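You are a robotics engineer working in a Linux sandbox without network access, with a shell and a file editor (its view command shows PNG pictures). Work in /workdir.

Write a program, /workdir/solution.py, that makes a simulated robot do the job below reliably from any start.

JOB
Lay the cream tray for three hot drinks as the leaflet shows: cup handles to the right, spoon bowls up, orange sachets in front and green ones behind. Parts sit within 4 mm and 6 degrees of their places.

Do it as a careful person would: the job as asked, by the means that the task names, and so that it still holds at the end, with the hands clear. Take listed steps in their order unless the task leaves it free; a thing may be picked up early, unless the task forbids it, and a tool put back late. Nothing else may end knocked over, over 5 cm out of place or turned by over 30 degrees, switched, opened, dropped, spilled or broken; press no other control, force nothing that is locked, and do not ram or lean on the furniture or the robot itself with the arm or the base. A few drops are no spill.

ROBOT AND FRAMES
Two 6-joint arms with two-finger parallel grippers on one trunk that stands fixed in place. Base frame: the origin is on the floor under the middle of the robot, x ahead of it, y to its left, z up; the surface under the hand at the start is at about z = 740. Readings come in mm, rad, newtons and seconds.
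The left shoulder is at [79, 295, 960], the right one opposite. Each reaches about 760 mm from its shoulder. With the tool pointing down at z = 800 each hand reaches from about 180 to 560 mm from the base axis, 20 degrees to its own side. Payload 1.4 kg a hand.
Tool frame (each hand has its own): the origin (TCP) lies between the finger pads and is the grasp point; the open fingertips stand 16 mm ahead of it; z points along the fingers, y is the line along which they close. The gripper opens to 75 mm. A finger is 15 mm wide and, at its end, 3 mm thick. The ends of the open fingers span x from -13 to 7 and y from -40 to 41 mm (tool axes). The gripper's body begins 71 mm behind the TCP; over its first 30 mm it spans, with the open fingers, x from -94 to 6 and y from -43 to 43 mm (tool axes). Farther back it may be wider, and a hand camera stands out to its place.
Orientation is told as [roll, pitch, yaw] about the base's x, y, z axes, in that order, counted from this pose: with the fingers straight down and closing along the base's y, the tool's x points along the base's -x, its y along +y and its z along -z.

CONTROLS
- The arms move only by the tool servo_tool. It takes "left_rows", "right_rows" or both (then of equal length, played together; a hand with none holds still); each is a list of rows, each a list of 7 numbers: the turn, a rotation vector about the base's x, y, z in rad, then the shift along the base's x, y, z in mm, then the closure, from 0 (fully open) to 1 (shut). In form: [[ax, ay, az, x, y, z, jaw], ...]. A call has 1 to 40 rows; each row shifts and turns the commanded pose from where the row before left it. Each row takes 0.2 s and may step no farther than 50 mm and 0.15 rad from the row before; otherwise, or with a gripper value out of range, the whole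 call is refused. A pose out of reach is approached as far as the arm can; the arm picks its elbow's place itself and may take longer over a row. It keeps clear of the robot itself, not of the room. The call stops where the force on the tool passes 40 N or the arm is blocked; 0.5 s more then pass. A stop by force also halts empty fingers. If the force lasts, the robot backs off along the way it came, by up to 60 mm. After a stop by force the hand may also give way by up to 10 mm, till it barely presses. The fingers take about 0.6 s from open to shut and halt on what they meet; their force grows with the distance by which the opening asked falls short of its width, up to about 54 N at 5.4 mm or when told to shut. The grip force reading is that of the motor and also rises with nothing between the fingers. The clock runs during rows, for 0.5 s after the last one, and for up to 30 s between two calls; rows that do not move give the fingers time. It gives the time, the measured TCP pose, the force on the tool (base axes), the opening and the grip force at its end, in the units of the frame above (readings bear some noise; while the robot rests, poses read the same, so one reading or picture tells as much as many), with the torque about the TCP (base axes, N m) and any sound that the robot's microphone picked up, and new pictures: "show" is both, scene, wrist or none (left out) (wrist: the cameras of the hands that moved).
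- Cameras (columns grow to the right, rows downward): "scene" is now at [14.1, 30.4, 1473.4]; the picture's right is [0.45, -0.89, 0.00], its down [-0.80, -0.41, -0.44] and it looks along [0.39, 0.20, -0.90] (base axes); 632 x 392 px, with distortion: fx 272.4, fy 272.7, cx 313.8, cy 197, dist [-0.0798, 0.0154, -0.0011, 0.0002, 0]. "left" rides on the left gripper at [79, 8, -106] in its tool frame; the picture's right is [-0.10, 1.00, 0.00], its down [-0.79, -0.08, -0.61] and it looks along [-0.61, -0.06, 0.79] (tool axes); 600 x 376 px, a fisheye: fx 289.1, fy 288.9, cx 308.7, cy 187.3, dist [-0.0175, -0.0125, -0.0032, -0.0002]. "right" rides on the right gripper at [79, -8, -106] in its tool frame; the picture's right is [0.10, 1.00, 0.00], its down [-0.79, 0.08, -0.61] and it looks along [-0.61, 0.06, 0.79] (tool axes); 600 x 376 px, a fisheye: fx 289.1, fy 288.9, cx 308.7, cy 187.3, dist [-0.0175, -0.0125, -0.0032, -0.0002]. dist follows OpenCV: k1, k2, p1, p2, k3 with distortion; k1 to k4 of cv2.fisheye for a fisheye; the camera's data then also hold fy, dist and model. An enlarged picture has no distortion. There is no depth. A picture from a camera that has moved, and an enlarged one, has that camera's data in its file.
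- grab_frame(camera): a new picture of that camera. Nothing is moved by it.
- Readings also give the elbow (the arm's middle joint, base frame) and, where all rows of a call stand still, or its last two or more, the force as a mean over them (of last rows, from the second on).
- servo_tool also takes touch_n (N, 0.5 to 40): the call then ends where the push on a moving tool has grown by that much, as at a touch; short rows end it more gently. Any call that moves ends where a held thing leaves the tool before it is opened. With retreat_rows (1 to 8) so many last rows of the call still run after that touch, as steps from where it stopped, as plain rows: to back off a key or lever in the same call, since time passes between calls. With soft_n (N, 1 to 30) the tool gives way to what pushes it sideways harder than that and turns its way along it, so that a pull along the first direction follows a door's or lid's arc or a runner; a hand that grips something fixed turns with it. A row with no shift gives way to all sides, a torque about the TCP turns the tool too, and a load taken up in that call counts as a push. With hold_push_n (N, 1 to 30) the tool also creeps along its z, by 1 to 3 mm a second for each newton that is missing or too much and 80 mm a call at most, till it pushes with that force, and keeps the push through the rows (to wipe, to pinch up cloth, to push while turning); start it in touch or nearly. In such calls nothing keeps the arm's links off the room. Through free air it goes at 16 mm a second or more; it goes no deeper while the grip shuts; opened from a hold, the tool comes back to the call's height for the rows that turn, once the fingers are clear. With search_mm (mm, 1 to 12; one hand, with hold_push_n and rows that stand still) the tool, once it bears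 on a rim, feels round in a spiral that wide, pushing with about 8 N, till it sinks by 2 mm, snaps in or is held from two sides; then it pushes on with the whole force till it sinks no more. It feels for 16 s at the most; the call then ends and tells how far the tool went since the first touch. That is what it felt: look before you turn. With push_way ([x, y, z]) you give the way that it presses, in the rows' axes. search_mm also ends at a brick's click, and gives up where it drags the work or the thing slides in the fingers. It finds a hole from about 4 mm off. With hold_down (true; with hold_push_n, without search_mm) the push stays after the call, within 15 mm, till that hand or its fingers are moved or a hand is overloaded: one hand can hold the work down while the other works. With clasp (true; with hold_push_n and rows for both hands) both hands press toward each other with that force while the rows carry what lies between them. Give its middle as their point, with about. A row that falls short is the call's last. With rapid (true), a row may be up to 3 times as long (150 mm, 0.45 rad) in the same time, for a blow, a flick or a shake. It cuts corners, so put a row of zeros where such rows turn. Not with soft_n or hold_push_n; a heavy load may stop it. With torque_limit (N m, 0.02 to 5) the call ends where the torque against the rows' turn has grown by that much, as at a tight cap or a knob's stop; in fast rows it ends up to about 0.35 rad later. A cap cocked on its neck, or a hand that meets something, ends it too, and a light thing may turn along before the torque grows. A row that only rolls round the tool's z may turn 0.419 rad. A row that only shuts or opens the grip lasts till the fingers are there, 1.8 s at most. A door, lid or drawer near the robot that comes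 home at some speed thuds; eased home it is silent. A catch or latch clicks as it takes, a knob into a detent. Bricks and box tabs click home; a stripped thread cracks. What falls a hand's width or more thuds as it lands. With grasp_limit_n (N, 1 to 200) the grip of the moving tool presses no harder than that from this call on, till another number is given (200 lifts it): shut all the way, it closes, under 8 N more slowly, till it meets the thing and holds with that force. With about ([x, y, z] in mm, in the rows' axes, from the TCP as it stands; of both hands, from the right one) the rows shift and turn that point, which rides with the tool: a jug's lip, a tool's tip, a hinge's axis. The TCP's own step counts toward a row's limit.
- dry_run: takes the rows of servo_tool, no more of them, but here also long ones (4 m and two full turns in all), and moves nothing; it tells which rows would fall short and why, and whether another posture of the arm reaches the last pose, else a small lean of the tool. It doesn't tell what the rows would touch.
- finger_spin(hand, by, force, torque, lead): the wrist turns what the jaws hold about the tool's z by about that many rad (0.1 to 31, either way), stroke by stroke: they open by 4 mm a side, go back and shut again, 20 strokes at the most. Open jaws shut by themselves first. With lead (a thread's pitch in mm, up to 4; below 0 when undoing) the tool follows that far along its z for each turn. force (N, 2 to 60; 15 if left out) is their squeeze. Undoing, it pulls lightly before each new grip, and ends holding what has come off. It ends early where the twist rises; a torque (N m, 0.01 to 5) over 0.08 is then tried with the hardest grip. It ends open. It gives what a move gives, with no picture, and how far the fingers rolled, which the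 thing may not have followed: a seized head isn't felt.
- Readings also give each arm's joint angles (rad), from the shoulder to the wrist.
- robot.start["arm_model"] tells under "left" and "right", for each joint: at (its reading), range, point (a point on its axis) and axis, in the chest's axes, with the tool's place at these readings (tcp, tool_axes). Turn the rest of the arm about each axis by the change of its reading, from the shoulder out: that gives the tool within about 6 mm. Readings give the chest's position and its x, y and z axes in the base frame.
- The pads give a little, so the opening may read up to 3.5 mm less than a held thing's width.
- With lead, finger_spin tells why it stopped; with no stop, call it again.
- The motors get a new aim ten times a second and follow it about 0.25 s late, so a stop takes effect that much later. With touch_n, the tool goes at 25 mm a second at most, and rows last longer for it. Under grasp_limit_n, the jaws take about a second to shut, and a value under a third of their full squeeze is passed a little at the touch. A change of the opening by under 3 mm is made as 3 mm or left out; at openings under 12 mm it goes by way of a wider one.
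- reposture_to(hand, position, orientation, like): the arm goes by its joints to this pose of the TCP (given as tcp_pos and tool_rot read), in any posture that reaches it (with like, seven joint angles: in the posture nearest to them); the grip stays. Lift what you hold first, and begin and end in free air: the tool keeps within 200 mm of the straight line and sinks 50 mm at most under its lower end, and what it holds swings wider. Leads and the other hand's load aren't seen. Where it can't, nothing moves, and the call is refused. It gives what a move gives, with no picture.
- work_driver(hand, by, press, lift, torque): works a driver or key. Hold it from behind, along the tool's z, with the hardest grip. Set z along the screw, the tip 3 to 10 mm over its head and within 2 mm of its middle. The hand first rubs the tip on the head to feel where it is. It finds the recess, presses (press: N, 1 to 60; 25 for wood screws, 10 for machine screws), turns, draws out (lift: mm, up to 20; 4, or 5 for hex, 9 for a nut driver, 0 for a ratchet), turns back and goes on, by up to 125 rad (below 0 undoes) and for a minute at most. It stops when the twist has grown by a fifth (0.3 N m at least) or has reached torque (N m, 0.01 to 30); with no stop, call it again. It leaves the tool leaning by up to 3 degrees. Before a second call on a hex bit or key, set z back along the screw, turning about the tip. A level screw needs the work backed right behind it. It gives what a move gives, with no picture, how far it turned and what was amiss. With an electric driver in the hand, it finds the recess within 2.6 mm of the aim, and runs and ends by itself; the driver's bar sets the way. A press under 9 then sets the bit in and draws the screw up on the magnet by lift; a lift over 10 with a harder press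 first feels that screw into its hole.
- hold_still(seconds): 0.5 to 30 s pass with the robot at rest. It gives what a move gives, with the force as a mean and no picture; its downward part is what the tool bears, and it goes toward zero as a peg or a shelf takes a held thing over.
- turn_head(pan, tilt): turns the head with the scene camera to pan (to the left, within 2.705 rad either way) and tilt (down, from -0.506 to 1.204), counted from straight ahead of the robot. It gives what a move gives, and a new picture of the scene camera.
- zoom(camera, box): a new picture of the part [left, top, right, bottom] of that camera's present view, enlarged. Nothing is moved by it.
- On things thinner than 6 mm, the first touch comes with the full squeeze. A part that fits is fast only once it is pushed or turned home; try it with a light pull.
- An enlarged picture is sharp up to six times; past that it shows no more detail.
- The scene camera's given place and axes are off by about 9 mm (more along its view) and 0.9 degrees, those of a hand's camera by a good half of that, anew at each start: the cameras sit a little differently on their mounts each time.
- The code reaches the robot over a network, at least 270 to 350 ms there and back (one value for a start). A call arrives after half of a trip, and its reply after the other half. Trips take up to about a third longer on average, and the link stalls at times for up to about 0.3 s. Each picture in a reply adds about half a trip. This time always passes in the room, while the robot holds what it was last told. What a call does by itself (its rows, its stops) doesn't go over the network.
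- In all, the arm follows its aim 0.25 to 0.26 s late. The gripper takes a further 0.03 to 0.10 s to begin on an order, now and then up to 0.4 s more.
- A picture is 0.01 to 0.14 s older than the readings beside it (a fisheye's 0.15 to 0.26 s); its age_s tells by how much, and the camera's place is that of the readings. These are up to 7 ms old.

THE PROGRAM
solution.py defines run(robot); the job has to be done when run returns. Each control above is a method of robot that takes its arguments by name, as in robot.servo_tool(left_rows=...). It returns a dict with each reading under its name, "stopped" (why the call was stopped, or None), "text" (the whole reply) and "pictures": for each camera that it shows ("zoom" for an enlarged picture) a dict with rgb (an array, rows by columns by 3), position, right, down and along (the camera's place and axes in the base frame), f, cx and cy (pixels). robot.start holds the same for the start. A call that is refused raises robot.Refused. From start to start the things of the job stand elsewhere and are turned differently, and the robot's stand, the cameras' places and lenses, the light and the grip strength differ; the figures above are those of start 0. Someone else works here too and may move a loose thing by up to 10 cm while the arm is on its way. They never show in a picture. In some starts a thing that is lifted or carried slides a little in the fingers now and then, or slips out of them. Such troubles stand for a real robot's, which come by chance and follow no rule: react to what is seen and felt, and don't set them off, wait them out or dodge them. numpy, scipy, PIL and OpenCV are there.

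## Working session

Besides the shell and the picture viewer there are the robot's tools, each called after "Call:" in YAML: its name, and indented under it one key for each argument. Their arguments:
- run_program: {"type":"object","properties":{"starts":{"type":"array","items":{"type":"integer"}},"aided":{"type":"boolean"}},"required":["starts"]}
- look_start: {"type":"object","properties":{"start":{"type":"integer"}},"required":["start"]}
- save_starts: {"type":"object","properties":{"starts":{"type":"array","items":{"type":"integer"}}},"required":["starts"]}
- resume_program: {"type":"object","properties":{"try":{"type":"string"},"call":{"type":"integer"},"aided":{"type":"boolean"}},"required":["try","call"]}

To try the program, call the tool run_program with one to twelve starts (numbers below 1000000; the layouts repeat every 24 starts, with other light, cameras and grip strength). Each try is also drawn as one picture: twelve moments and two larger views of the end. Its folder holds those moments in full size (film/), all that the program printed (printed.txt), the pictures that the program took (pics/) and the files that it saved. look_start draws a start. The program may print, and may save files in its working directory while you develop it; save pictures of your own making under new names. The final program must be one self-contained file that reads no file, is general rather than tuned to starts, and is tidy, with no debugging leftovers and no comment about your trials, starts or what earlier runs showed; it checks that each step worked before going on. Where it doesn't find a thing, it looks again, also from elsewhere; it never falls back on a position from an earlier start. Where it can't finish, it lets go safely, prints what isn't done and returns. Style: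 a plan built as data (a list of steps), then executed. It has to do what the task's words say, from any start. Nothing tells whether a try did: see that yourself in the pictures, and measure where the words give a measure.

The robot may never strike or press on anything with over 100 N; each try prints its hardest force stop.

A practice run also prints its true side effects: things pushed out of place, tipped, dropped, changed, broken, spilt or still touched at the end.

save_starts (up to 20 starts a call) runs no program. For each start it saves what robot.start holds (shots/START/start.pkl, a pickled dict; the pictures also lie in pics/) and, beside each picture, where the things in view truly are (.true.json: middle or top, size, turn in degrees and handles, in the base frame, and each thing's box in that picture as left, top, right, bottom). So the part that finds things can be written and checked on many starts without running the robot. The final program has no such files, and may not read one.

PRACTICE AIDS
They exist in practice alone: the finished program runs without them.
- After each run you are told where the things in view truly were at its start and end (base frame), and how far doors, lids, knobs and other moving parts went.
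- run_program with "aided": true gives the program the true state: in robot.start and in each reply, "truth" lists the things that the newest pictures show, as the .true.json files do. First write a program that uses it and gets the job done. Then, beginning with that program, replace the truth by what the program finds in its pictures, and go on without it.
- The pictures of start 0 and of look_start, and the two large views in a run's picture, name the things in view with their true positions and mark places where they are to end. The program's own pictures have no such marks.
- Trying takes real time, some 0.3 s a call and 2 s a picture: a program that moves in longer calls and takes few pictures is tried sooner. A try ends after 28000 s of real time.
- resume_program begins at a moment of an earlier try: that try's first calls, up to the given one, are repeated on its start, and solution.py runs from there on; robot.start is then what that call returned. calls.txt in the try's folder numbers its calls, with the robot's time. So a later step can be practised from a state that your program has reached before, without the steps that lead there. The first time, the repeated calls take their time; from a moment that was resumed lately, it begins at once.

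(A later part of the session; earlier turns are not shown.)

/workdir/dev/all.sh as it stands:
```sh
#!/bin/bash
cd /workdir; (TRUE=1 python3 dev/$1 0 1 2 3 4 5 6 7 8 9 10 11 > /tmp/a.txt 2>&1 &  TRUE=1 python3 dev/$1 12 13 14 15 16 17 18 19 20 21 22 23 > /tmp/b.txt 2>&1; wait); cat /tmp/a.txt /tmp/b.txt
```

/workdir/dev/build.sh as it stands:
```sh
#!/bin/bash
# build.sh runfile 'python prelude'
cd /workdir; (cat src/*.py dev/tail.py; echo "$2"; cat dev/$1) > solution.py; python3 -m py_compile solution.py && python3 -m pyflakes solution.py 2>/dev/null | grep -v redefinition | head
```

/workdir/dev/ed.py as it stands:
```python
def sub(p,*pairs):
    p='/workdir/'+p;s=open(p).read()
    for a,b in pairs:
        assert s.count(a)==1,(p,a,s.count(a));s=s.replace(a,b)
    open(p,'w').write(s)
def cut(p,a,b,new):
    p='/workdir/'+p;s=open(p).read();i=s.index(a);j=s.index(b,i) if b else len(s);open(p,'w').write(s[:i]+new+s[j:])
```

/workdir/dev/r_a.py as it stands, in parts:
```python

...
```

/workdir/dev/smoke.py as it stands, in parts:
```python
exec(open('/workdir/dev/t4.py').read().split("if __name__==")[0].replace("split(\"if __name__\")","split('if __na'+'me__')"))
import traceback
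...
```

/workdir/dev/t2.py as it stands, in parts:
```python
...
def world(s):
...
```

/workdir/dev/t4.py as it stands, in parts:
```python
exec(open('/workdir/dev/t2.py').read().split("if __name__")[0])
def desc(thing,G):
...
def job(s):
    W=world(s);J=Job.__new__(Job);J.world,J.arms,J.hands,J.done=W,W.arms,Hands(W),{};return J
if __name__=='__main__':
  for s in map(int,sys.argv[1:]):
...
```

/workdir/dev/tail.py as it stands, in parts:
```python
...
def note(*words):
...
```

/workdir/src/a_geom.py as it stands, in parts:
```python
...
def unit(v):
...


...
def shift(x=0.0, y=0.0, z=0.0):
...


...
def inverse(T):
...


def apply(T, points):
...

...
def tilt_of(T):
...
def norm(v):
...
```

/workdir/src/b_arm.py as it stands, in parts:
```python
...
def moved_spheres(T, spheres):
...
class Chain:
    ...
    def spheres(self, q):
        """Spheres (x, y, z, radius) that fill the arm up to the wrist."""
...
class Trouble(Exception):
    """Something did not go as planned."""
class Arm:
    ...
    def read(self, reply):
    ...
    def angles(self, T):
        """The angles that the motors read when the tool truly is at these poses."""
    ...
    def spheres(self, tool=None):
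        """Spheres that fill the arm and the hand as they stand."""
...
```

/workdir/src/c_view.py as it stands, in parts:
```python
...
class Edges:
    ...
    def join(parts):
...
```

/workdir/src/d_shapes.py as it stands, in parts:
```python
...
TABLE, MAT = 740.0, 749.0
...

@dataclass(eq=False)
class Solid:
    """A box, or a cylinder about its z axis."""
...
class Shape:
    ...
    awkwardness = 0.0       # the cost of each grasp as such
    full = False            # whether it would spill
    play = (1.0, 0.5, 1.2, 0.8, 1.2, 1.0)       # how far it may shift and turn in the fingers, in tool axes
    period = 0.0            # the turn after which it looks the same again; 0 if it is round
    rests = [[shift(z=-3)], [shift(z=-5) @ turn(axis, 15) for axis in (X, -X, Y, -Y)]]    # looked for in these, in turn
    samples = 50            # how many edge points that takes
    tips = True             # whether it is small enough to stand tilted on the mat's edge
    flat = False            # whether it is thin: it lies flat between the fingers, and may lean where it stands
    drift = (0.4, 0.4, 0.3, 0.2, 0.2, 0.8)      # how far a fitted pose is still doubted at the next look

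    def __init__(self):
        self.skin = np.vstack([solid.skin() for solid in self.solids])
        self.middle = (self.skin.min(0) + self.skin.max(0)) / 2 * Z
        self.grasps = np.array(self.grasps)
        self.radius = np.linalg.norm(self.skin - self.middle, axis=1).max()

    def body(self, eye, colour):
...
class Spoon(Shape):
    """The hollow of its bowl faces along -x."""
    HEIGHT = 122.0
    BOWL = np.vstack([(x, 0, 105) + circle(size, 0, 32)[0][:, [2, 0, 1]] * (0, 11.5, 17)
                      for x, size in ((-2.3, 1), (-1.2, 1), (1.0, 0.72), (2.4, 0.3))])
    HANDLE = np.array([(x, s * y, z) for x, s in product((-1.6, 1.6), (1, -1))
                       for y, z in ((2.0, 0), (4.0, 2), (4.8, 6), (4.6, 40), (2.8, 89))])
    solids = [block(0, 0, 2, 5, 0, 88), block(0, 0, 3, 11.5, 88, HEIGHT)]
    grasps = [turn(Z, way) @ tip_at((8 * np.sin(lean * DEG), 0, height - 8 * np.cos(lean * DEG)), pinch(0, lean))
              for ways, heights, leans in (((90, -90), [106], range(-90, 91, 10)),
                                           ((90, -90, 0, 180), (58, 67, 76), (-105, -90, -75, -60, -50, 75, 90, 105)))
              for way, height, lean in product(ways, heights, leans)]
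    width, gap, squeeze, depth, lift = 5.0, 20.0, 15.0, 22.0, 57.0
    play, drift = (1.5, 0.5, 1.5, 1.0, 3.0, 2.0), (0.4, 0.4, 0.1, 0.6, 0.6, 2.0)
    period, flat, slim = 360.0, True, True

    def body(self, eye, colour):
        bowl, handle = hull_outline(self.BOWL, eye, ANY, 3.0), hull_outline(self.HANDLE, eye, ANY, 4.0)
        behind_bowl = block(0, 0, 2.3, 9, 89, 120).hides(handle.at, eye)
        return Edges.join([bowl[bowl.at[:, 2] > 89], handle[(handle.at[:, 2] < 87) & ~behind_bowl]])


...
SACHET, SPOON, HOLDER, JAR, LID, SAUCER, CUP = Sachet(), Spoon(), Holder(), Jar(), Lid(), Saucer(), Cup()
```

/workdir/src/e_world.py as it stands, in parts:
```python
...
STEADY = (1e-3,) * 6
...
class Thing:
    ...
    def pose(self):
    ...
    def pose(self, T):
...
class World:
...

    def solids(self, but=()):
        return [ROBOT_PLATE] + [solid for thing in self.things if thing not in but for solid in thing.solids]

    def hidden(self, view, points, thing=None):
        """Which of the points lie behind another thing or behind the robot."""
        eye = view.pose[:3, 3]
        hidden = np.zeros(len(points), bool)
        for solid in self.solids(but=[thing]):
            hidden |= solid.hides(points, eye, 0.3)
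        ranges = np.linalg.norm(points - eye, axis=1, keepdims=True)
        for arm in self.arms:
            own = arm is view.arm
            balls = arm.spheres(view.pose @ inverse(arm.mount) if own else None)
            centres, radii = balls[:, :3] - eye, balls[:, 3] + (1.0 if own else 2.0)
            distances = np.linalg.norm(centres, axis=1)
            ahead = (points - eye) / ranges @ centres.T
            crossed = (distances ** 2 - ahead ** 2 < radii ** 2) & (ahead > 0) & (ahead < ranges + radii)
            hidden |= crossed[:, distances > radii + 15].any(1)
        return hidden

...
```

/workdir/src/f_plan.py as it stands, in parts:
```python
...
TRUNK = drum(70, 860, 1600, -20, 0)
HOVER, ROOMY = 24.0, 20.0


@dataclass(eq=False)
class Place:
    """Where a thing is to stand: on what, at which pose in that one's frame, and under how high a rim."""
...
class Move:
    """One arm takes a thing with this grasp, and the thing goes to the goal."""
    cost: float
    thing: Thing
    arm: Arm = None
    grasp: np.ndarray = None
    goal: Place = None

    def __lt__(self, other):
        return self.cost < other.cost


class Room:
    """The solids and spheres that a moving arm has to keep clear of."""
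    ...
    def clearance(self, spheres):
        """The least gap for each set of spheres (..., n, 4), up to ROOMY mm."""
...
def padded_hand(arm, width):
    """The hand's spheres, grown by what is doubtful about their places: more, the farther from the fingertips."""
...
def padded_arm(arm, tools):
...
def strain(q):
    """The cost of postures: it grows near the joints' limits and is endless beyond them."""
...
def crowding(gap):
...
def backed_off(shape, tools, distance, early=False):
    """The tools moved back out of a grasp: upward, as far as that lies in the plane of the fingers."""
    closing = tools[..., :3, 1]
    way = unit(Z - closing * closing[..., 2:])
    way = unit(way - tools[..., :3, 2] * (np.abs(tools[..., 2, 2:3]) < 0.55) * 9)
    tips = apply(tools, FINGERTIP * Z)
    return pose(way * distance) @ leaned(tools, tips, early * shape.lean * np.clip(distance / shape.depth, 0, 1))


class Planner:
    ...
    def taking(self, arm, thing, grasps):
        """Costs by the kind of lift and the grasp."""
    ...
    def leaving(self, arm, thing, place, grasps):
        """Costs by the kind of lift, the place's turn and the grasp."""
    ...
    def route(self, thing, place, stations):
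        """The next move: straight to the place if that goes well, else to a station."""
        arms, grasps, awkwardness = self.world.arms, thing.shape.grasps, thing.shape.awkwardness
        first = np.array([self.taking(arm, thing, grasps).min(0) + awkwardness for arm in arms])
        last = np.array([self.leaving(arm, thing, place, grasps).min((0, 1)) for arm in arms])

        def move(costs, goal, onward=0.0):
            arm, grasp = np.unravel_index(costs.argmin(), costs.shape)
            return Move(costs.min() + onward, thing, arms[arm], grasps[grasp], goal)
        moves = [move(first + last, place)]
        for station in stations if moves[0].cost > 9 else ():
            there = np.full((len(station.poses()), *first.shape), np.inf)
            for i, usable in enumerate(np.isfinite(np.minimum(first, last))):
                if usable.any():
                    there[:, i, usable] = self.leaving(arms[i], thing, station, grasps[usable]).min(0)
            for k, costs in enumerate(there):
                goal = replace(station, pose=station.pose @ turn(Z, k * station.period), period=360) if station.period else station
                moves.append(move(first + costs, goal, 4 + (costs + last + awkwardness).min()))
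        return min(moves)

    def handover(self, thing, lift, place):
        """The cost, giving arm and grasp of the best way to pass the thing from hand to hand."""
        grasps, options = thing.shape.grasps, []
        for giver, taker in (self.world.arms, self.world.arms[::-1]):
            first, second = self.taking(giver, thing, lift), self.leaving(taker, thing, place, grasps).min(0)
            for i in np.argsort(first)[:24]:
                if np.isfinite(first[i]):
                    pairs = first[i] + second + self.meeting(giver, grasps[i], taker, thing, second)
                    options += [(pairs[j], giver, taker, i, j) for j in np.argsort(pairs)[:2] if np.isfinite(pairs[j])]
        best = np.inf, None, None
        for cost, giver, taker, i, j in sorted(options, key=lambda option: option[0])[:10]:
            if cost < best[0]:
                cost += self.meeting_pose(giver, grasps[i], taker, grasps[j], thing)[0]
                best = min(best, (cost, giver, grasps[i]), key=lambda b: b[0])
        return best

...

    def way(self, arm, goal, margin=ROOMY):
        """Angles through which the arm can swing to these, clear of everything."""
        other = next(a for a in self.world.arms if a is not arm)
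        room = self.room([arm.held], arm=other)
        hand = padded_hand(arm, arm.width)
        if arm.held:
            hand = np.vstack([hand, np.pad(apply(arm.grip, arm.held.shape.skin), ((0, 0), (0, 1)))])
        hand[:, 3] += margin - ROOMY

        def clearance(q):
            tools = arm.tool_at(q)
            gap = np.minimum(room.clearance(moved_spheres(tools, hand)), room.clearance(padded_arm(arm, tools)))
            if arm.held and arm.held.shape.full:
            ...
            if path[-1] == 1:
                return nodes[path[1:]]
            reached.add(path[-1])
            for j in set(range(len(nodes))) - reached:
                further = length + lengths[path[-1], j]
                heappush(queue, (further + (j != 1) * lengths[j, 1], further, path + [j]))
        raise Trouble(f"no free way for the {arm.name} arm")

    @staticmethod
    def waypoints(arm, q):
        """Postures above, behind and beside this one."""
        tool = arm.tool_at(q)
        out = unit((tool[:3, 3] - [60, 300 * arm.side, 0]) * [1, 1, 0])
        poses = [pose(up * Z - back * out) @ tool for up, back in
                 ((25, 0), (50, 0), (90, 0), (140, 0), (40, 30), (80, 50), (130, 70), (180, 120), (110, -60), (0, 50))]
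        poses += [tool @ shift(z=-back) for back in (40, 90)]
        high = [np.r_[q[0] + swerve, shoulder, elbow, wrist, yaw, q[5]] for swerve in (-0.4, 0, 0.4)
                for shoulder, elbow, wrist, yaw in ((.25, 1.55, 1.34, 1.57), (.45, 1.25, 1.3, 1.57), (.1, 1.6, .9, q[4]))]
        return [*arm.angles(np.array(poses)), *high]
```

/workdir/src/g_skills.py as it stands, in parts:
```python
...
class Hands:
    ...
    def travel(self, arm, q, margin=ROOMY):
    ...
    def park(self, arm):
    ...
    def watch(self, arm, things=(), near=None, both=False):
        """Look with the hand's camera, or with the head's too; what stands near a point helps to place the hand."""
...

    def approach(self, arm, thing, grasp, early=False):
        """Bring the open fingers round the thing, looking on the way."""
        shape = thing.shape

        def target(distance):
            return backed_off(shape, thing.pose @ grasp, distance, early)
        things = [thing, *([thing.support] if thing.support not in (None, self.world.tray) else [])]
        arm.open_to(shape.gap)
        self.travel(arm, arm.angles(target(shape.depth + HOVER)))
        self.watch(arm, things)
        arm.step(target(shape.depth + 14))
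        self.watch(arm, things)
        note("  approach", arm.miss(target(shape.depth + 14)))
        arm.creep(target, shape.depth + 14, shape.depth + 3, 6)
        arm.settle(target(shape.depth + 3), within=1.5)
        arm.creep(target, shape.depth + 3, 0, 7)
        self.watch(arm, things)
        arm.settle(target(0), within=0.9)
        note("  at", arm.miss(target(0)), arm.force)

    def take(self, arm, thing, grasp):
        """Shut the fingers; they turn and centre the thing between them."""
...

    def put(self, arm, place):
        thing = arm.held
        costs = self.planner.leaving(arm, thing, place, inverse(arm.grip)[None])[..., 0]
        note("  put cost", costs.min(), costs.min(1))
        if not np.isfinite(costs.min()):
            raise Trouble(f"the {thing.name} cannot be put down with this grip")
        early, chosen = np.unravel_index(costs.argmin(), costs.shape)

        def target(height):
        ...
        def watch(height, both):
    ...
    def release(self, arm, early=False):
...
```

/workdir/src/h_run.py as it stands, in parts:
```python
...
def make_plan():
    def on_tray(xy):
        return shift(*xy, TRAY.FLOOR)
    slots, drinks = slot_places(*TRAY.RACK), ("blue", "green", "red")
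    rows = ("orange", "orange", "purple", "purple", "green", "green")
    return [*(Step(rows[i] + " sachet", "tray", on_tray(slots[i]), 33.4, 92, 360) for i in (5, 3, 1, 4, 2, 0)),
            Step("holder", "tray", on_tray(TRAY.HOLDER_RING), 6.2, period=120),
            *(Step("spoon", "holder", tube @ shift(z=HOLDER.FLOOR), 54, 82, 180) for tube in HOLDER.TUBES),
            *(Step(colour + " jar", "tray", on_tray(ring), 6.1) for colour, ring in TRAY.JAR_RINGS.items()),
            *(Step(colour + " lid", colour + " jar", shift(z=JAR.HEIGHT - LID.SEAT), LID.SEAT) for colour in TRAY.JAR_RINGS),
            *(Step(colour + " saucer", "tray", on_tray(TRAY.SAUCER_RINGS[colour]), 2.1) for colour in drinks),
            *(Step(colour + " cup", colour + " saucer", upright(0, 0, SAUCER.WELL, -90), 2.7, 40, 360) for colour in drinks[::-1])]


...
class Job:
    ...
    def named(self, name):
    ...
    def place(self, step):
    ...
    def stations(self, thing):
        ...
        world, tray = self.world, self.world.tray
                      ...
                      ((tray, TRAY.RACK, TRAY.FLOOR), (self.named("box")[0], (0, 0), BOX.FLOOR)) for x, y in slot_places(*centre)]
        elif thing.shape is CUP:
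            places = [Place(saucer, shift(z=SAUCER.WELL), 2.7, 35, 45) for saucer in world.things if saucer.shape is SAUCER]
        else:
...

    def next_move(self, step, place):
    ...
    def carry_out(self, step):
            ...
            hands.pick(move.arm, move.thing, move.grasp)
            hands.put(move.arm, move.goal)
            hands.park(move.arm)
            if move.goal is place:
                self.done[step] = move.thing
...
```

View /workdir/m.png

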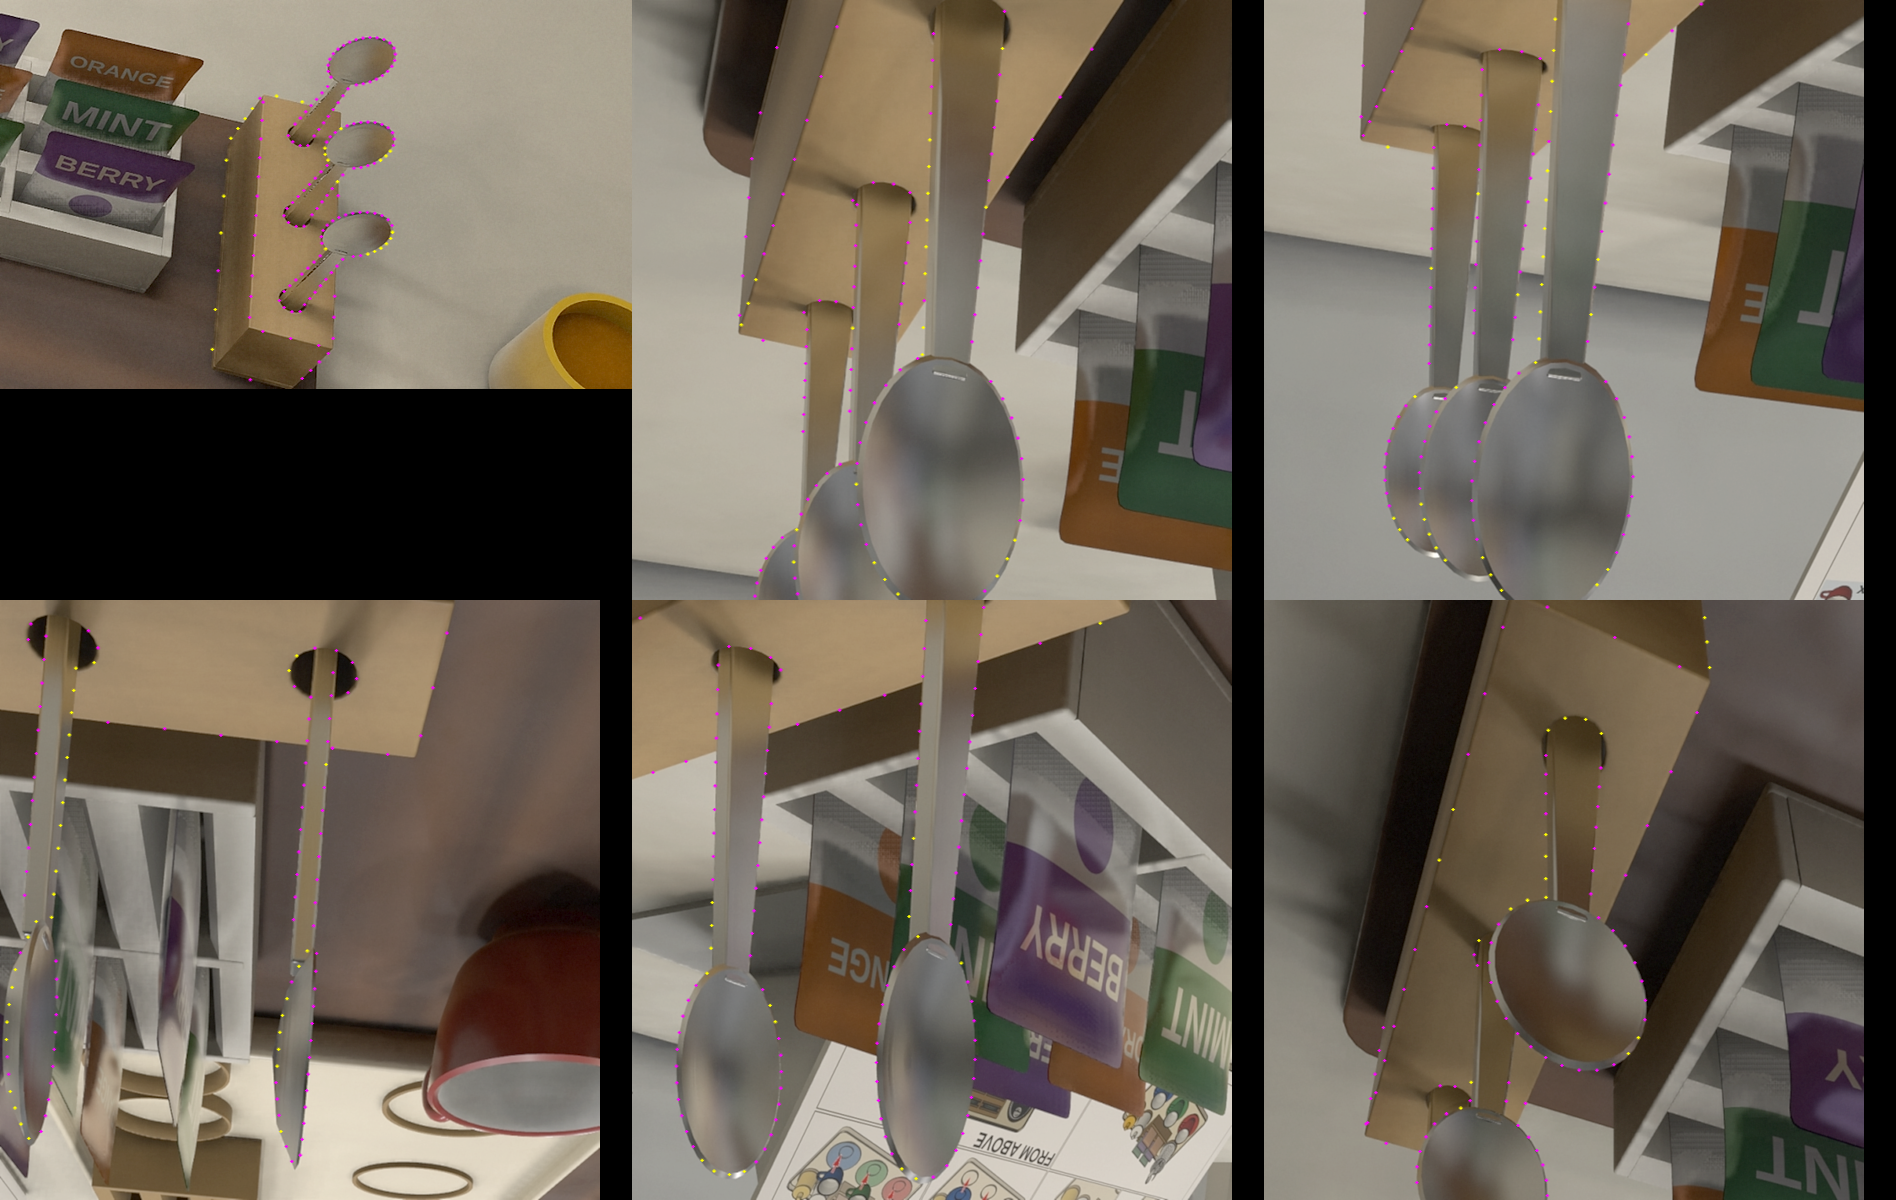

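```bash
cd /workdir; cat > dev/e.py <<'E'
from ed import *
sub('src/d_shapes.py',('(4.6, 40), (2.8, 89))])','(4.5, 40), (2.7, 89))])'),
 ('''    drift = (0.4, 0.4, 0.3, 0.2, 0.2, 0.8) ''','''    slim = False            # whether the fingers come and go along their own length, and it can pass from hand to hand
    drift = (0.4, 0.4, 0.3, 0.2, 0.2, 0.8) '''))
sub('src/f_plan.py',
('''    """One arm takes a thing with this grasp, and the thing goes to the goal."""''','''    """One arm takes a thing with this grasp, and the thing goes to the goal, if need be through the other hand."""'''),
('''    goal: Place = None

''','''    goal: Place = None
    passed: bool = False

'''),
('''    way = unit(Z - closing * closing[..., 2:])
    way = unit(way - tools[..., :3, 2] * (np.abs(tools[..., 2, 2:3]) < 0.55) * 9)
''','''    way = -tools[..., :3, 2] if shape.slim else unit(Z - closing * closing[..., 2:])
'''),
('''HOVER, ROOMY = 24.0, 20.0
''','''HOVER, ROOMY = 24.0, 20.0
MEETING_SPOTS = [(x, y, MAT + z) for x in (340, 400) for y in (-90, -30, 30, 90) for z in (170, 230)]
MEETING_TURNS = Rotation.from_euler("ZYZ", list(product(range(0, 360, 20), range(10, 100, 20), range(0, 360, 20))),
                                    degrees=True).as_matrix()
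'''),
('''        return min(moves)
''','''        for i, (giver, taker) in enumerate((arms, arms[::-1]) if thing.shape.slim and min(moves).cost > 9 else ()):
            pairs = [(first[i, k] + (last[1 - i] + self.beside(giver, grasps[k], taker, thing, last[1 - i])).min(), k)
                     for k in np.argsort(first[i])[:16] if np.isfinite(first[i, k])]
            for cost, k in sorted(pairs)[:6]:
                if cost + 4 < min(moves).cost:
                    cost = first[i, k] + self.meeting(giver, grasps[k], taker, thing, last[1 - i])[0]
                    moves.append(Move(cost + 4, thing, giver, grasps[k], place, True))
        return min(moves)
'''))
cut('src/f_plan.py','    def handover(self','    def way(self','''    @staticmethod
    def beside(giver, grasp, taker, thing, costs):
        """The cost of each of the taker's grasps beside the giver's hand, as far as its other costs are finite."""
        shape, usable = thing.shape, np.isfinite(costs)
        tools, result = shape.grasps[usable], np.full(len(costs), np.inf)
        if usable.any():
            room = Room([], moved_spheres(grasp, padded_hand(giver, shape.gap)), -np.inf)
            hands = moved_spheres(np.array([tools, tools @ shift(z=-30)]), padded_hand(taker, shape.gap))
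            result[usable] = crowding(0.7 * room.clearance(hands).min(0) - 4)
        return result

    def meeting(self, giver, grasp, taker, thing, costs):
        """The cost, the taker's grasp and the thing's pose in the air for the best way to pass it on."""
        shape, eye, room = thing.shape, self.world.scene.pose[:3, 3], self.room([thing])
        costs = costs + self.beside(giver, grasp, taker, thing, costs)
        poses = np.array([pose(spot) @ pose(np.zeros((len(MEETING_TURNS), 3)), MEETING_TURNS) @ pose(-shape.middle)
                          for spot in MEETING_SPOTS]).reshape(-1, 4, 4)

        def effort(arm, tools):
            tools = np.array([tools, tools @ shift(z=-shape.depth - HOVER)])
            return 0.5 * strain(arm.angles(tools)).max(0) + (1 + tools[0, :, 2, 2]) ** 2
        given = effort(giver, poses @ grasp) + 2 * (1 - np.abs((unit(eye - poses[:, :3, 3]) * poses[:, :3, 0]).sum(1)))
        poses, given = poses[np.isfinite(given)], given[np.isfinite(given)]
        best = np.inf, None, None
        for k in np.argsort(costs)[:5]:
            total = costs[k] + given + effort(taker, poses @ shape.grasps[k])
            for i in np.argsort(total)[:40]:
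                if total[i] < best[0]:
                    tools = poses[i] @ grasp, poses[i] @ shape.grasps[k]
                    links = [padded_arm(arm, T) for arm, T in zip((giver, taker), tools)]
                    hands = [moved_spheres(T, padded_hand(arm, shape.gap)) for arm, T in zip((giver, taker), tools)]
                    if min(room.clearance(np.vstack(links + hands) + [0, 0, 0, 10]), Room([], hands[1]).clearance(links[0]),
                           Room([], np.vstack([links[0], hands[0]])).clearance(links[1])) >= ROOMY:
                        hidden = shaded(apply(poses[i], shape.skin), eye, np.vstack(links + hands)).mean()
                        best = min(best, (total[i] + 3 * hidden, shape.grasps[k], poses[i]), key=lambda b: b[0])
        return best

''')
sub('src/e_world.py',('''        ranges = np.linalg.norm(points - eye, axis=1, keepdims=True)
        for arm in self.arms:
            own = arm is view.arm
            balls = arm.spheres(view.pose @ inverse(arm.mount) if own else None)
            centres, radii = balls[:, :3] - eye, balls[:, 3] + (1.0 if own else 2.0)
            distances = np.linalg.norm(centres, axis=1)
            ahead = (points - eye) / ranges @ centres.T
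            crossed = (distances ** 2 - ahead ** 2 < radii ** 2) & (ahead > 0) & (ahead < ranges + radii)
            hidden |= crossed[:, distances > radii + 15].any(1)
''','''        for arm in self.arms:
            own = arm is view.arm
            hidden |= shaded(points, eye, arm.spheres(view.pose @ inverse(arm.mount) if own else None) + [0, 0, 0, 2 - own])
'''),('''@dataclass(eq=False)
class Thing:''','''def shaded(points, eye, spheres):
    """Which of the points lie behind one of the spheres; those round the eye itself do not count."""
    ranges = np.linalg.norm(points - eye, axis=1, keepdims=True)
    centres, radii = spheres[:, :3] - eye, spheres[:, 3]
    distances = np.linalg.norm(centres, axis=1)
    ahead = (points - eye) / ranges @ centres.T
    crossed = (distances ** 2 - ahead ** 2 < radii ** 2) & (ahead > 0) & (ahead < ranges + radii)
    return crossed[:, distances > radii + 15].any(1)


@dataclass(eq=False)
class Thing:'''))
sub('src/g_skills.py',('''    def put(self, arm, place):''','''    def hand_over(self, giver, place):
        """Pass the held thing to the other hand, which is returned."""
        thing, taker = giver.held, self.world.other(giver)
        onward = self.planner.leaving(taker, thing, place, thing.shape.grasps).min((0, 1))
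        cost, grasp, meeting = self.planner.meeting(giver, inverse(giver.grip), taker, thing, onward)
        note("  meeting", cost)
        if grasp is None:
            raise Trouble(f"the hands cannot pass the {thing.name}")
        self.travel(giver, giver.angles(meeting @ inverse(giver.grip)))
        self.watch(giver, near=thing.middle, both=True)
        thing.put(thing.pose, (2, 2, 2, 1, 1, 1))
        giver.held = None
        try:
            self.approach(taker, thing, grasp, both=True)
            self.take(taker, thing, grasp)
        finally:
            giver.held = thing
        self.release(giver)
        self.watch(taker, near=thing.middle, both=True)
        self.park(giver)
        return taker

    def put(self, arm, place):'''),
('''    def approach(self, arm, thing, grasp, early=False):''','''    def approach(self, arm, thing, grasp, early=False, both=False):'''),
('''        self.watch(arm, things)
        arm.step(target(shape.depth + 14))
        self.watch(arm, things)
''','''        self.watch(arm, things, both=both)
        arm.step(target(shape.depth + 14))
        self.watch(arm, things, both=both)
'''))
sub('src/e_world.py',('''    def solids(self, but=()):''','''    def other(self, arm):
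        return self.arms[arm is self.arms[0]]

    def solids(self, but=()):'''))
sub('src/f_plan.py',('''        other = next(a for a in self.world.arms if a is not arm)
        room = self.room([arm.held], arm=other)
''','''        room = self.room([arm.held], arm=self.world.other(arm))
'''))
sub('src/h_run.py',('''            hands.put(move.arm, move.goal)
            hands.park(move.arm)
''','''            arm = hands.hand_over(move.arm, move.goal) if move.passed else move.arm
            hands.put(arm, move.goal)
            hands.park(arm)
'''),('''54, 82, 180) for tube''','''HOLDER.TUBE_TOP - HOLDER.FLOOR, 82, 180) for tube'''))
E
cd dev; python3 e.py; cd ..; cat > dev/t9.py <<'E'
exec(open('/workdir/dev/t4.py').read().split("if __name__==")[0].replace("split(\"if __name__\")","split('if __na'+'me__')"))
G=[(w,h,l) for ways,hs,ls in (((90,-90),[106],range(-90,91,10)),((90,-90,0,180),(58,67,76),(-105,-90,-75,-60,-50,75,90,105))) for w,h,l in product(ways,hs,ls)]
def gn(g): return G[np.abs(SPOON.grasps-g).sum((1,2)).argmin()]
for s in map(int,sys.argv[1:]):
    J=job(s);P=J.hands.planner;out=[];t0=time.time()
    for step in make_plan()[:10]:
        pl=J.place(step)
        if step.name=='spoon':
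            try:
                m=J.next_move(step,pl);t=m.thing;out.append(f'{m.cost:.0f}{m.arm.name[0]}{gn(m.grasp)}')
                if m.passed:
                    tk=J.world.other(m.arm);on=P.leaving(tk,t,pl,SPOON.grasps).min((0,1));c,g,T=P.meeting(m.arm,m.grasp,tk,t,on)
                    out[-1]+=f'{P.taking(m.arm,t,m.grasp[None]).min():.0f}>{gn(g)}{on[G.index(gn(g))]:.0f} t{tilt_of(T):.0f}'
            except Trouble: out.append('FAIL');t=[t for t in J.named(step.name) if t not in J.done.values()][0]
        else: t=[t for t in J.named(step.name) if t not in J.done.values()][0]
        t.put(pl.poses()[0],STEADY,pl.support);J.done[step]=t
    print(s,round(time.time()-t0),' | '.join(out),flush=True)
E
dev/all.sh t9.py
```

```text
0 1 4l(-90, 106, 50) | 6l(-90, 106, 60) | 8r(90, 106, 30)
1 1 55r(90, 106, 40) | 7r(-90, 106, -20) | 20r(0, 76, 75)
2 1 7r(90, 106, 20) | 6l(-90, 106, 60) | 7r(-90, 106, -20)
3 1 7r(90, 106, 20) | 6l(-90, 106, 60) | 7r(-90, 106, -20)
4 1 49r(90, 106, 20) | 9r(-90, 106, -10) | 20r(0, 76, 75)
5 1 6r(90, 106, 20) | 5l(-90, 106, 50) | 7r(-90, 106, -20)
6 1 FAIL | 6r(90, 106, 0) | 8r(-90, 106, -10)
7 1 3l(-90, 106, 40) | 4l(-90, 106, 50) | 8r(90, 106, 30)
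8 1 FAIL | 6r(90, 106, 0) | 7r(-90, 106, 0)
9 1 7r(90, 106, 20) | 7r(-90, 106, -20) | 7r(90, 106, 20)
10 1 49r(90, 106, 20) | 8r(-90, 106, -10) | 20r(0, 76, 75)
11 1 FAIL | 6r(90, 106, 0) | 8r(-90, 106, -10)
12 1 49r(90, 106, 20) | 9r(-90, 106, -10) | 61r(0, 76, 75)
13 1 49r(-90, 106, 10) | 19r(0, 76, 75) | 20r(0, 76, 75)
14 1 48r(90, 106, 10) | 19r(0, 76, 75) | 19r(0, 76, 75)
15 1 4l(-90, 106, 50) | 6l(-90, 106, 60) | 8r(90, 106, 30)
16 1 7r(90, 106, 20) | 6l(-90, 106, 60) | 7r(-90, 106, -20)
17 1 4l(-90, 106, 50) | 6l(-90, 106, 60) | 8r(90, 106, 30)
18 1 FAIL | 6r(90, 106, 0) | 8r(90, 106, 0)
19 1 52r(90, 106, 40) | 8r(-90, 106, -30) | 20r(0, 76, 75)
20 1 FAIL | 6r(90, 106, 0) | 8r(-90, 106, -10)
21 1 4l(-90, 106, 50) | 6l(-90, 106, 60) | 8r(90, 106, 30)
22 1 48r(90, 106, 10) | 19r(0, 76, 75) | 20r(0, 76, 75)
23 1 52r(90, 106, 30) | 8r(-90, 106, -30) | 20r(0, 76, 75)
```

```bash
cd /workdir; cat > dev/e.py <<'E'
from ed import *
sub('src/h_run.py',('''        elif thing.shape is CUP:''','''        elif thing.shape is SPOON:
            places = []
        elif thing.shape is CUP:'''))
E
cd dev; python3 e.py; cd ..; dev/all.sh t9.py
```

```text
0 4 4l(-90, 106, 50) | 6l(-90, 106, 60) | 41r(-90, 76, -60)4>(-90, 106, 40)25 t10
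1 0 FAIL | FAIL | FAIL
2 1 14r(-90, 67, -50)3>(90, 106, -40)3 t70 | 6l(-90, 106, 60) | 53l(-90, 106, 70)
3 2 13r(-90, 58, -50)3>(90, 106, -40)3 t70 | 6l(-90, 106, 60) | 53l(-90, 106, 70)
4 0 FAIL | FAIL | FAIL
5 3 6l(-90, 106, 50) | 6l(-90, 106, 60) | 41r(-90, 76, -60)4>(-90, 106, 40)25 t10
6 1 FAIL | 12r(-90, 67, -50)2>(-90, 106, 60)3 t10 | 46r(0, 76, 75)
7 3 3l(-90, 106, 40) | 4l(-90, 106, 50) | 41r(-90, 76, -60)4>(-90, 106, 40)25 t10
8 0 FAIL | FAIL | 52r(0, 76, 75)
9 2 13r(-90, 58, -50)3>(90, 106, -40)3 t70 | 6l(-90, 106, 60) | 53l(-90, 106, 70)
10 0 FAIL | FAIL | FAIL
11 1 FAIL | 12r(-90, 67, -50)2>(-90, 106, 60)3 t10 | FAIL
12 0 FAIL | FAIL | FAIL
13 0 FAIL | FAIL | 45r(0, 76, 75)
14 0 FAIL | FAIL | 46r(0, 76, 75)
15 1 4l(-90, 106, 50) | 6l(-90, 106, 60) | 48l(0, 76, 75)
16 2 14r(-90, 58, -50)3>(90, 106, -40)3 t70 | 6l(-90, 106, 60) | 53l(-90, 106, 70)
17 1 4l(-90, 106, 50) | 6l(-90, 106, 60) | 48l(0, 76, 75)
18 0 FAIL | FAIL | 58r(0, 76, 75)
19 1 FAIL | 11l(-90, 106, 70) | FAIL
20 2 FAIL | 12r(-90, 58, -50)3>(-90, 106, 60)3 t10 | 46r(0, 76, 75)
21 4 4l(-90, 106, 50) | 6l(-90, 106, 60) | 41r(-90, 76, -60)4>(-90, 106, 40)25 t10
22 0 FAIL | FAIL | 46r(0, 76, 75)
23 2 FAIL | 12r(-90, 58, -50)3>(-90, 106, 60)3 t10 | FAIL
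```

```bash
cd /workdir; sed -i 's/    for step in make_plan()\[:10\]:/    for step in make_plan()[int(os.environ.get("F",0)):10]:/' dev/t9.py; F=6 TRUE=1 python3 dev/t9.py 7 15 17 2 3 9 16 0 5; W=holder,spoon TRUE=1 python3 dev/smoke.py 7 2; dev/build.sh r_a.py 'ONLY=("holder","spoon")'
```

```text
7 4 3l(-90, 106, 40) | 4l(-90, 106, 50) | 41r(-90, 76, -60)4>(-90, 106, 40)25 t10
15 3 4l(-90, 106, 50) | 19r(-90, 76, -50)4>(-90, 106, 60)3 t10 | 66r(-90, 76, -50)4>(-90, 106, 80)47 t10
17 2 4l(-90, 106, 50) | 21r(-90, 76, -50)5>(-90, 106, 60)3 t10 | 48l(0, 76, 75)
2 2 14r(-90, 67, -50)3>(90, 106, -40)3 t70 | FAIL | FAIL
3 3 13r(-90, 58, -50)3>(90, 106, -40)3 t70 | 12r(-90, 67, -50)2>(-90, 106, 60)3 t10 | FAIL
9 4 13r(-90, 58, -50)3>(90, 106, -40)3 t70 | 12r(-90, 67, -50)2>(-90, 106, 60)3 t10 | 56r(-90, 67, -50)2>(-90, 106, 80)46 t10
16 4 14r(-90, 58, -50)3>(90, 106, -40)3 t70 | 12r(-90, 67, -50)2>(-90, 106, 60)3 t10 | 64r(-90, 76, -50)2>(-90, 106, 80)46 t10
0 5 4l(-90, 106, 50) | 12r(-90, 58, -50)3>(-90, 106, 60)3 t10 | 57r(-90, 67, -50)2>(-90, 106, 80)47 t10
5 5 6l(-90, 106, 50) | 12r(-90, 58, -50)3>(-90, 106, 60)3 t10 | 57r(-90, 67, -50)2>(-90, 106, 80)46 t10
7 4 s 200 calls 1006 rows
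2 3 s 180 calls 952 rows spoon: the spoon cannot be put down with this grip @29
```

Call:
run_program:
  starts: [7,3]

```text
start 7: the program ran to its end; ended at 531 s after 272 calls; force stops 0; side effects: none; picture: runs/021_start7/film.png
truly, at the start (base frame, mm): cream guest tray middle [416.0, 301.0, 768.0], turned -91.0 degrees; red saucer middle [379.0, 788.0, 755.0], turned -156.0 degrees; red cup middle [359.0, 37.0, 775.0], turned 59.0 degrees; green saucer middle [484.0, 590.0, 759.0], turned -91.0 degrees; green cup middle [259.0, -86.0, 775.0], turned -16.0 degrees; blue saucer middle [264.0, 587.0, 759.0], turned -91.0 degrees; blue cup middle [260.0, 32.0, 775.0], turned 9.0 degrees; small mesh holder middle [550.0, 744.0, 785.0], turned -39.0 degrees; little spoon middle [435.0, -131.0, 814.0], turned -91.0 degrees; little spoon middle [477.0, -132.0, 814.0], turned -91.0 degrees; little spoon middle [519.0, -132.0, 814.0], turned -91.0 degrees; green sachet middle [491.0, -47.0, 794.0], turned -91.0 degrees; green sachet middle [464.0, 23.0, 794.0], turned -91.0 degrees; purple sachet middle [518.0, 23.0, 794.0], turned -91.0 degrees; purple sachet middle [464.0, -47.0, 794.0], turned -91.0 degrees; orange sachet middle [518.0, -47.0, 794.0], turned -91.0 degrees
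truly, at the end (base frame, mm): cream guest tray middle [416.0, 301.0, 768.0], turned -91.0 degrees; red saucer middle [379.0, 788.0, 755.0], turned -156.0 degrees; red cup middle [359.0, 37.0, 775.0], turned 59.0 degrees; green saucer middle [484.0, 590.0, 759.0], turned -91.0 degrees; green cup middle [259.0, -86.0, 775.0], turned -16.0 degrees; blue saucer middle [264.0, 587.0, 759.0], turned -91.0 degrees; blue cup middle [260.0, 32.0, 775.0], turned 9.0 degrees; small mesh holder middle [488.0, 449.0, 789.0], turned -87.0 degrees; little spoon middle [506.0, 450.0, 818.0], turned 94.0 degrees; little spoon middle [477.0, 465.0, 818.0], turned 31.0 degrees; little spoon middle [478.0, 430.0, 818.0], turned -27.0 degrees; green sachet middle [491.0, -47.0, 794.0], turned -91.0 degrees; green sachet middle [464.0, 23.0, 794.0], turned -91.0 degrees; purple sachet middle [518.0, 23.0, 794.0], turned -91.0 degrees; purple sachet middle [464.0, -47.0, 794.0], turned -91.0 degrees; orange sachet middle [518.0, -47.0, 794.0], turned -91.0 degrees
hhol 0.3/0.8; sspo 1.3/1.8; sspo 1.3/2.6; sspo 2.9/3.3

start 3: the program ran to its end; ended at 494 s after 259 calls; force stops 0; side effects: none; picture: runs/021_start3/film.png
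truly, at the start (base frame, mm): cream guest tray middle [420.0, 220.0, 768.0], turned -90.0 degrees; red saucer middle [351.0, 688.0, 757.0], turned -168.0 degrees; red cup middle [366.0, -45.0, 775.0], turned 60.0 degrees; green saucer middle [485.0, 510.0, 759.0], turned -90.0 degrees; green cup middle [267.0, -168.0, 775.0], turned -15.0 degrees; blue saucer middle [246.0, 532.0, 759.0], turned -64.0 degrees; blue cup middle [267.0, -50.0, 775.0], turned 10.0 degrees; small mesh holder middle [691.0, 535.0, 776.0], turned 108.0 degrees; little spoon middle [444.0, -212.0, 814.0], turned -90.0 degrees; little spoon middle [486.0, -212.0, 814.0], turned -90.0 degrees; little spoon middle [528.0, -212.0, 814.0], turned -90.0 degrees; green sachet middle [498.0, -127.0, 794.0], turned -90.0 degrees; green sachet middle [471.0, -57.0, 794.0], turned -90.0 degrees; purple sachet middle [525.0, -57.0, 794.0], turned -90.0 degrees; purple sachet middle [471.0, -127.0, 794.0], turned -90.0 degrees; orange sachet middle [525.0, -127.0, 794.0], turned -90.0 degrees
truly, at the end (base frame, mm): cream guest tray middle [420.0, 220.0, 768.0], turned -90.0 degrees; red saucer middle [351.0, 688.0, 757.0], turned -168.0 degrees; red cup middle [366.0, -45.0, 775.0], turned 60.0 degrees; green saucer middle [485.0, 510.0, 759.0], turned -90.0 degrees; green cup middle [267.0, -168.0, 775.0], turned -15.0 degrees; blue saucer middle [246.0, 532.0, 759.0], turned -64.0 degrees; blue cup middle [267.0, -50.0, 775.0], turned 10.0 degrees; small mesh holder middle [493.0, 370.0, 789.0], turned 153.0 degrees; little spoon middle [444.0, -212.0, 814.0], turned -90.0 degrees; little spoon middle [482.0, 387.0, 818.0], turned 31.0 degrees; little spoon middle [485.0, 353.0, 818.0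], turned -29.0 degrees; green sachet middle [498.0, -127.0, 794.0], turned -90.0 degrees; green sachet middle [471.0, -57.0, 794.0], turned -90.0 degrees; purple sachet middle [525.0, -57.0, 794.0], turned -90.0 degrees; purple sachet middle [471.0, -127.0, 794.0], turned -90.0 degrees; orange sachet middle [525.0, -127.0, 794.0], turned -90.0 degrees
hhol 0.7/1.6; sspo 1.1/1.4; sspo 1.7/1.8; spoon: Trouble('there is no way to bring the spoon to its place')
```

```bash
cd /workdir; sed -n '/===== spoon/,$p' runs/021_start3/log.txt | cut -c1-190 | head -64; ls runs/021_start3/film | tr '\n' ' '
```

```text
===== spoon 25
route spoon 12.1 right True
L019 cam[-0.5 0.3 -0.9 0.1 0.0 0.0] sspo 0.73/30 [-0.1 -0.1 0.0 0.0 0.6 0.4] ssta 0.98/55 [0.4 -0.9 0.4 -0.0 0.0 -0.0] tray 0.00/0
L020 cam[-0.1 -0.5 0.3 -0.1 -0.1 -0.0] sspo 0.77/26 [-0.1 -0.1 -0.0 0.1 -0.0 0.5] ssta 0.96/53 [-0.2 0.9 -0.2 0.0 0.0 0.1] tray 0.00/0
  approach [-0.7  1.9 -0.9  0.5  0.4  0.6]
L021 cam[-0.2 0.1 -0.2 0.0 -0.0 -0.0] sspo 0.72/25 [-0.2 0.1 0.0 -0.1 0.0 -0.3] ssta 0.89/45 [0.2 -0.2 0.2 -0.0 0.0 0.1] tray 0.00/0
  at [ 0.4 -0.3  0.8 -0.2  0.3  0.4] [-0.3  0.6  0.3]
  width 3.1
L022 cam[0.2 0.2 -0.1 0.0 0.0 0.0] sspo 0.77/22 [0.2 0.1 0.0 0.3 -0.2 1.0] tray 0.58/12
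  meeting 5.46
L023 cam[-0.2 -0.3 -0.5 -0.1 -0.1 -0.1] sspo 0.82/68 [0.0 0.2 -0.1 0.0 0.3 0.8] tray 0.94/977
L024 cam[0.1 0.0 -0.0 0.0 0.0 -0.0] sspo 0.88/102 [0.0 0.0 0.3 0.2 -0.3 0.1] tray 0.99/138
L025 cam[-0.0 0.0 -0.0 0.0 -0.0 -0.0] sspo 0.91/99 [0.1 -0.0 0.0 -0.0 -0.1 0.3] tray 0.98/142
  approach [ 3.0  0.1 -0.8  0.4 -0.2  1.1]
L026 cam[0.1 0.0 -0.1 0.0 -0.0 0.0] sspo 0.90/52 [-0.2 0.0 0.2 -0.0 0.0 -0.5] tray 0.00/0
  at [-0.4  0.2  0.1  0.1  1.1  1.2] [ 0.5 -0.2  0.4]
  width 4.4
L027 cam[0.0 0.0 0.0 -0.0 -0.0 0.0] sspo 0.89/91 [0.1 -0.2 -0.1 -0.1 -0.1 -0.5] tray 0.96/160
  put cost 3.01 [3.0 inf]
L028 cam[0.5 -0.3 0.3 -0.0 -0.1 -0.0] sspo 0.96/76 [-0.3 -0.3 -0.3 0.0 -0.6 -0.4] tray 0.94/265
  lower 82 [ 3.2  4.0  2.0 -0.6 -0.3  0.0] [-0.3 -1.2  1.0]
L029 cam[0.0 -0.3 -0.1 -0.0 -0.0 -0.0] sspo 0.94/68 [-0.2 -0.3 -0.3 0.0 -0.1 -0.3] tray 0.94/270
  lower 59.8 [0.2 0.4 1.0 0.2 0.2 0.6] [-0.6 -0.2  0.0]
  at rim [ 0.3 -0.3  0.8  0.1  0.3  0.6]
L030 cam[0.5 -0.3 -0.5 -0.0 -0.0 -0.0] sspo 0.91/22 [0.1 -0.2 0.0 0.2 0.1 -0.7] tray 0.95/66
  lower 0 [-1.0  0.3 -0.1  0.6  0.6  0.4] [0.0 0.4 2.1]
L031 cam[-0.1 0.5 0.0 0.1 -0.0 0.1] sspo 0.94/36 [-0.1 0.2 -0.0 0.1 -0.1 -0.2] tray 0.93/389
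  placed (1.130751320738166, 1.3619507882995538)
===== spoon 33
route spoon 38.1 right True
L032 cam[-0.0 0.6 -0.1 0.0 0.0 0.0] sspo 0.77/35 [0.1 -0.0 -0.0 0.1 0.3 0.2] ssta 0.92/60 [-0.0 -0.3 0.0 0.0 0.0 -0.1] tray 0.20/3
L033 cam[0.1 -0.3 -0.1 -0.1 -0.1 -0.0] sspo 0.91/34 [-0.2 -0.1 -0.0 0.1 0.2 1.5] ssta 0.96/57 [-0.1 0.5 0.1 -0.0 0.0 0.0] tray 0.64/14
  approach [ 1.8  0.6  0.6  0.0 -0.2  1.6]
L034 cam[0.0 -0.3 -0.1 0.1 0.0 -0.1] sspo 0.73/30 [-0.2 -0.0 0.0 -0.1 0.2 0.5] ssta 0.86/50 [-0.0 0.1 0.1 -0.0 0.0 0.1] tray 0.81/31
  at [ 0.5 -0.2 -0.4 -0.4 -0.6  2.3] [ 2.5 -1.6 -0.6]
  width 2.7
L035 cam[0.0 0.1 0.1 0.1 -0.0 0.0] sspo 0.77/22 [0.4 0.1 0.1 0.2 -0.4 1.1] tray 0.94/186
  meeting 26.48
L036 cam[-0.4 0.3 -0.2 -0.0 0.1 0.1] sspo 0.83/70 [0.7 0.1 -1.2 0.2 -0.6 0.9] tray 0.94/1047
L037 cam[0.1 0.1 -0.1 0.0 0.0 0.0] sspo 0.94/99 [0.2 0.2 1.1 0.2 -0.3 0.0] tray 0.98/431
L038 cam[0.1 0.1 -0.0 0.0 -0.0 0.0] sspo 0.96/101 [-0.1 -0.0 0.1 0.0 0.0 -0.3] tray 0.97/430
  approach [ 1.6  0.7 -1.4  0.4  0.2  0.2]
L039 cam[-0.2 -0.1 -0.1 -0.0 0.0 -0.0] sspo 0.93/58 [0.2 0.1 0.1 0.1 0.1 -0.2] tray 0.00/0
  at [ 0.4 -0.1  0.5  0.3  0.6  1.0] [-1.8  2.0 -0.2]
  width 4.4
L040 cam[0.1 0.1 0.1 -0.0 0.0 -0.0] sspo 0.95/93 [-0.7 0.1 -0.5 0.1 -0.2 -0.2] tray 0.96/444
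  put cost 38.37 [38.4  inf]
L041 cam[0.1 0.5 -0.3 -0.0 -0.0 0.1] sspo 0.96/98 [-0.1 -0.3 -0.2 0.2 0.8 0.0] tray 0.95/638
  lower 82 [-1.2  4.8 -2.6  0.1 -0.0 -1.4] [-0.5  0.5  0.4]
L042 cam[-0.0 -0.0 -0.1 -0.0 -0.0 -0.0] sspo 0.98/87 [0.2 -0.2 -0.3 0.1 -0.4 -0.1] tray 0.94/684
  lower 59.8 [-1.2 -0.6  0.3  0.1  0.3  1.1] [ 0.1 -0.6  1.5]
  at rim [ 0.6 -0.2 -0.3  0.1  0.2  1.1]
L043 cam[0.3 -0.6 0.4 0.0 -0.0 -0.0] sspo 0.88/24 [-0.1 -0.1 -0.1 0.2 -0.0 -0.5] tray 0.92/359
  lower 0 [-1.5  1.4 -0.9  0.4  0.4  1.3] [-2.0 -0.3  3.8]
L044 cam[0.1 0.0 -0.2 -0.0 -0.0 -0.0] sspo 0.83/66 [0.2 0.2 -0.0 -0.2 0.1 -0.4] tray 0.94/809
  placed (1.6990187304009903, 1.8452086630076243)
===== spoon 39
Traceback (most recent call last):
  File "solution.py", line 2070, in run
    job.carry_out(step)
    ~~~~~~~~~~~~~^^^^^^
  File "solution.py", line 2017, in carry_out
    move = self.next_move(step, place)
  File "solution.py", line 2010, in next_move
00_0s.png 01_21s.png 02_46s.png 03_73s.png 04_98s.png 05_128s.png 06_172s.png 07_218s.png 08_275s.png 09_340s.png 10_421s.png 11_494s.png 
```

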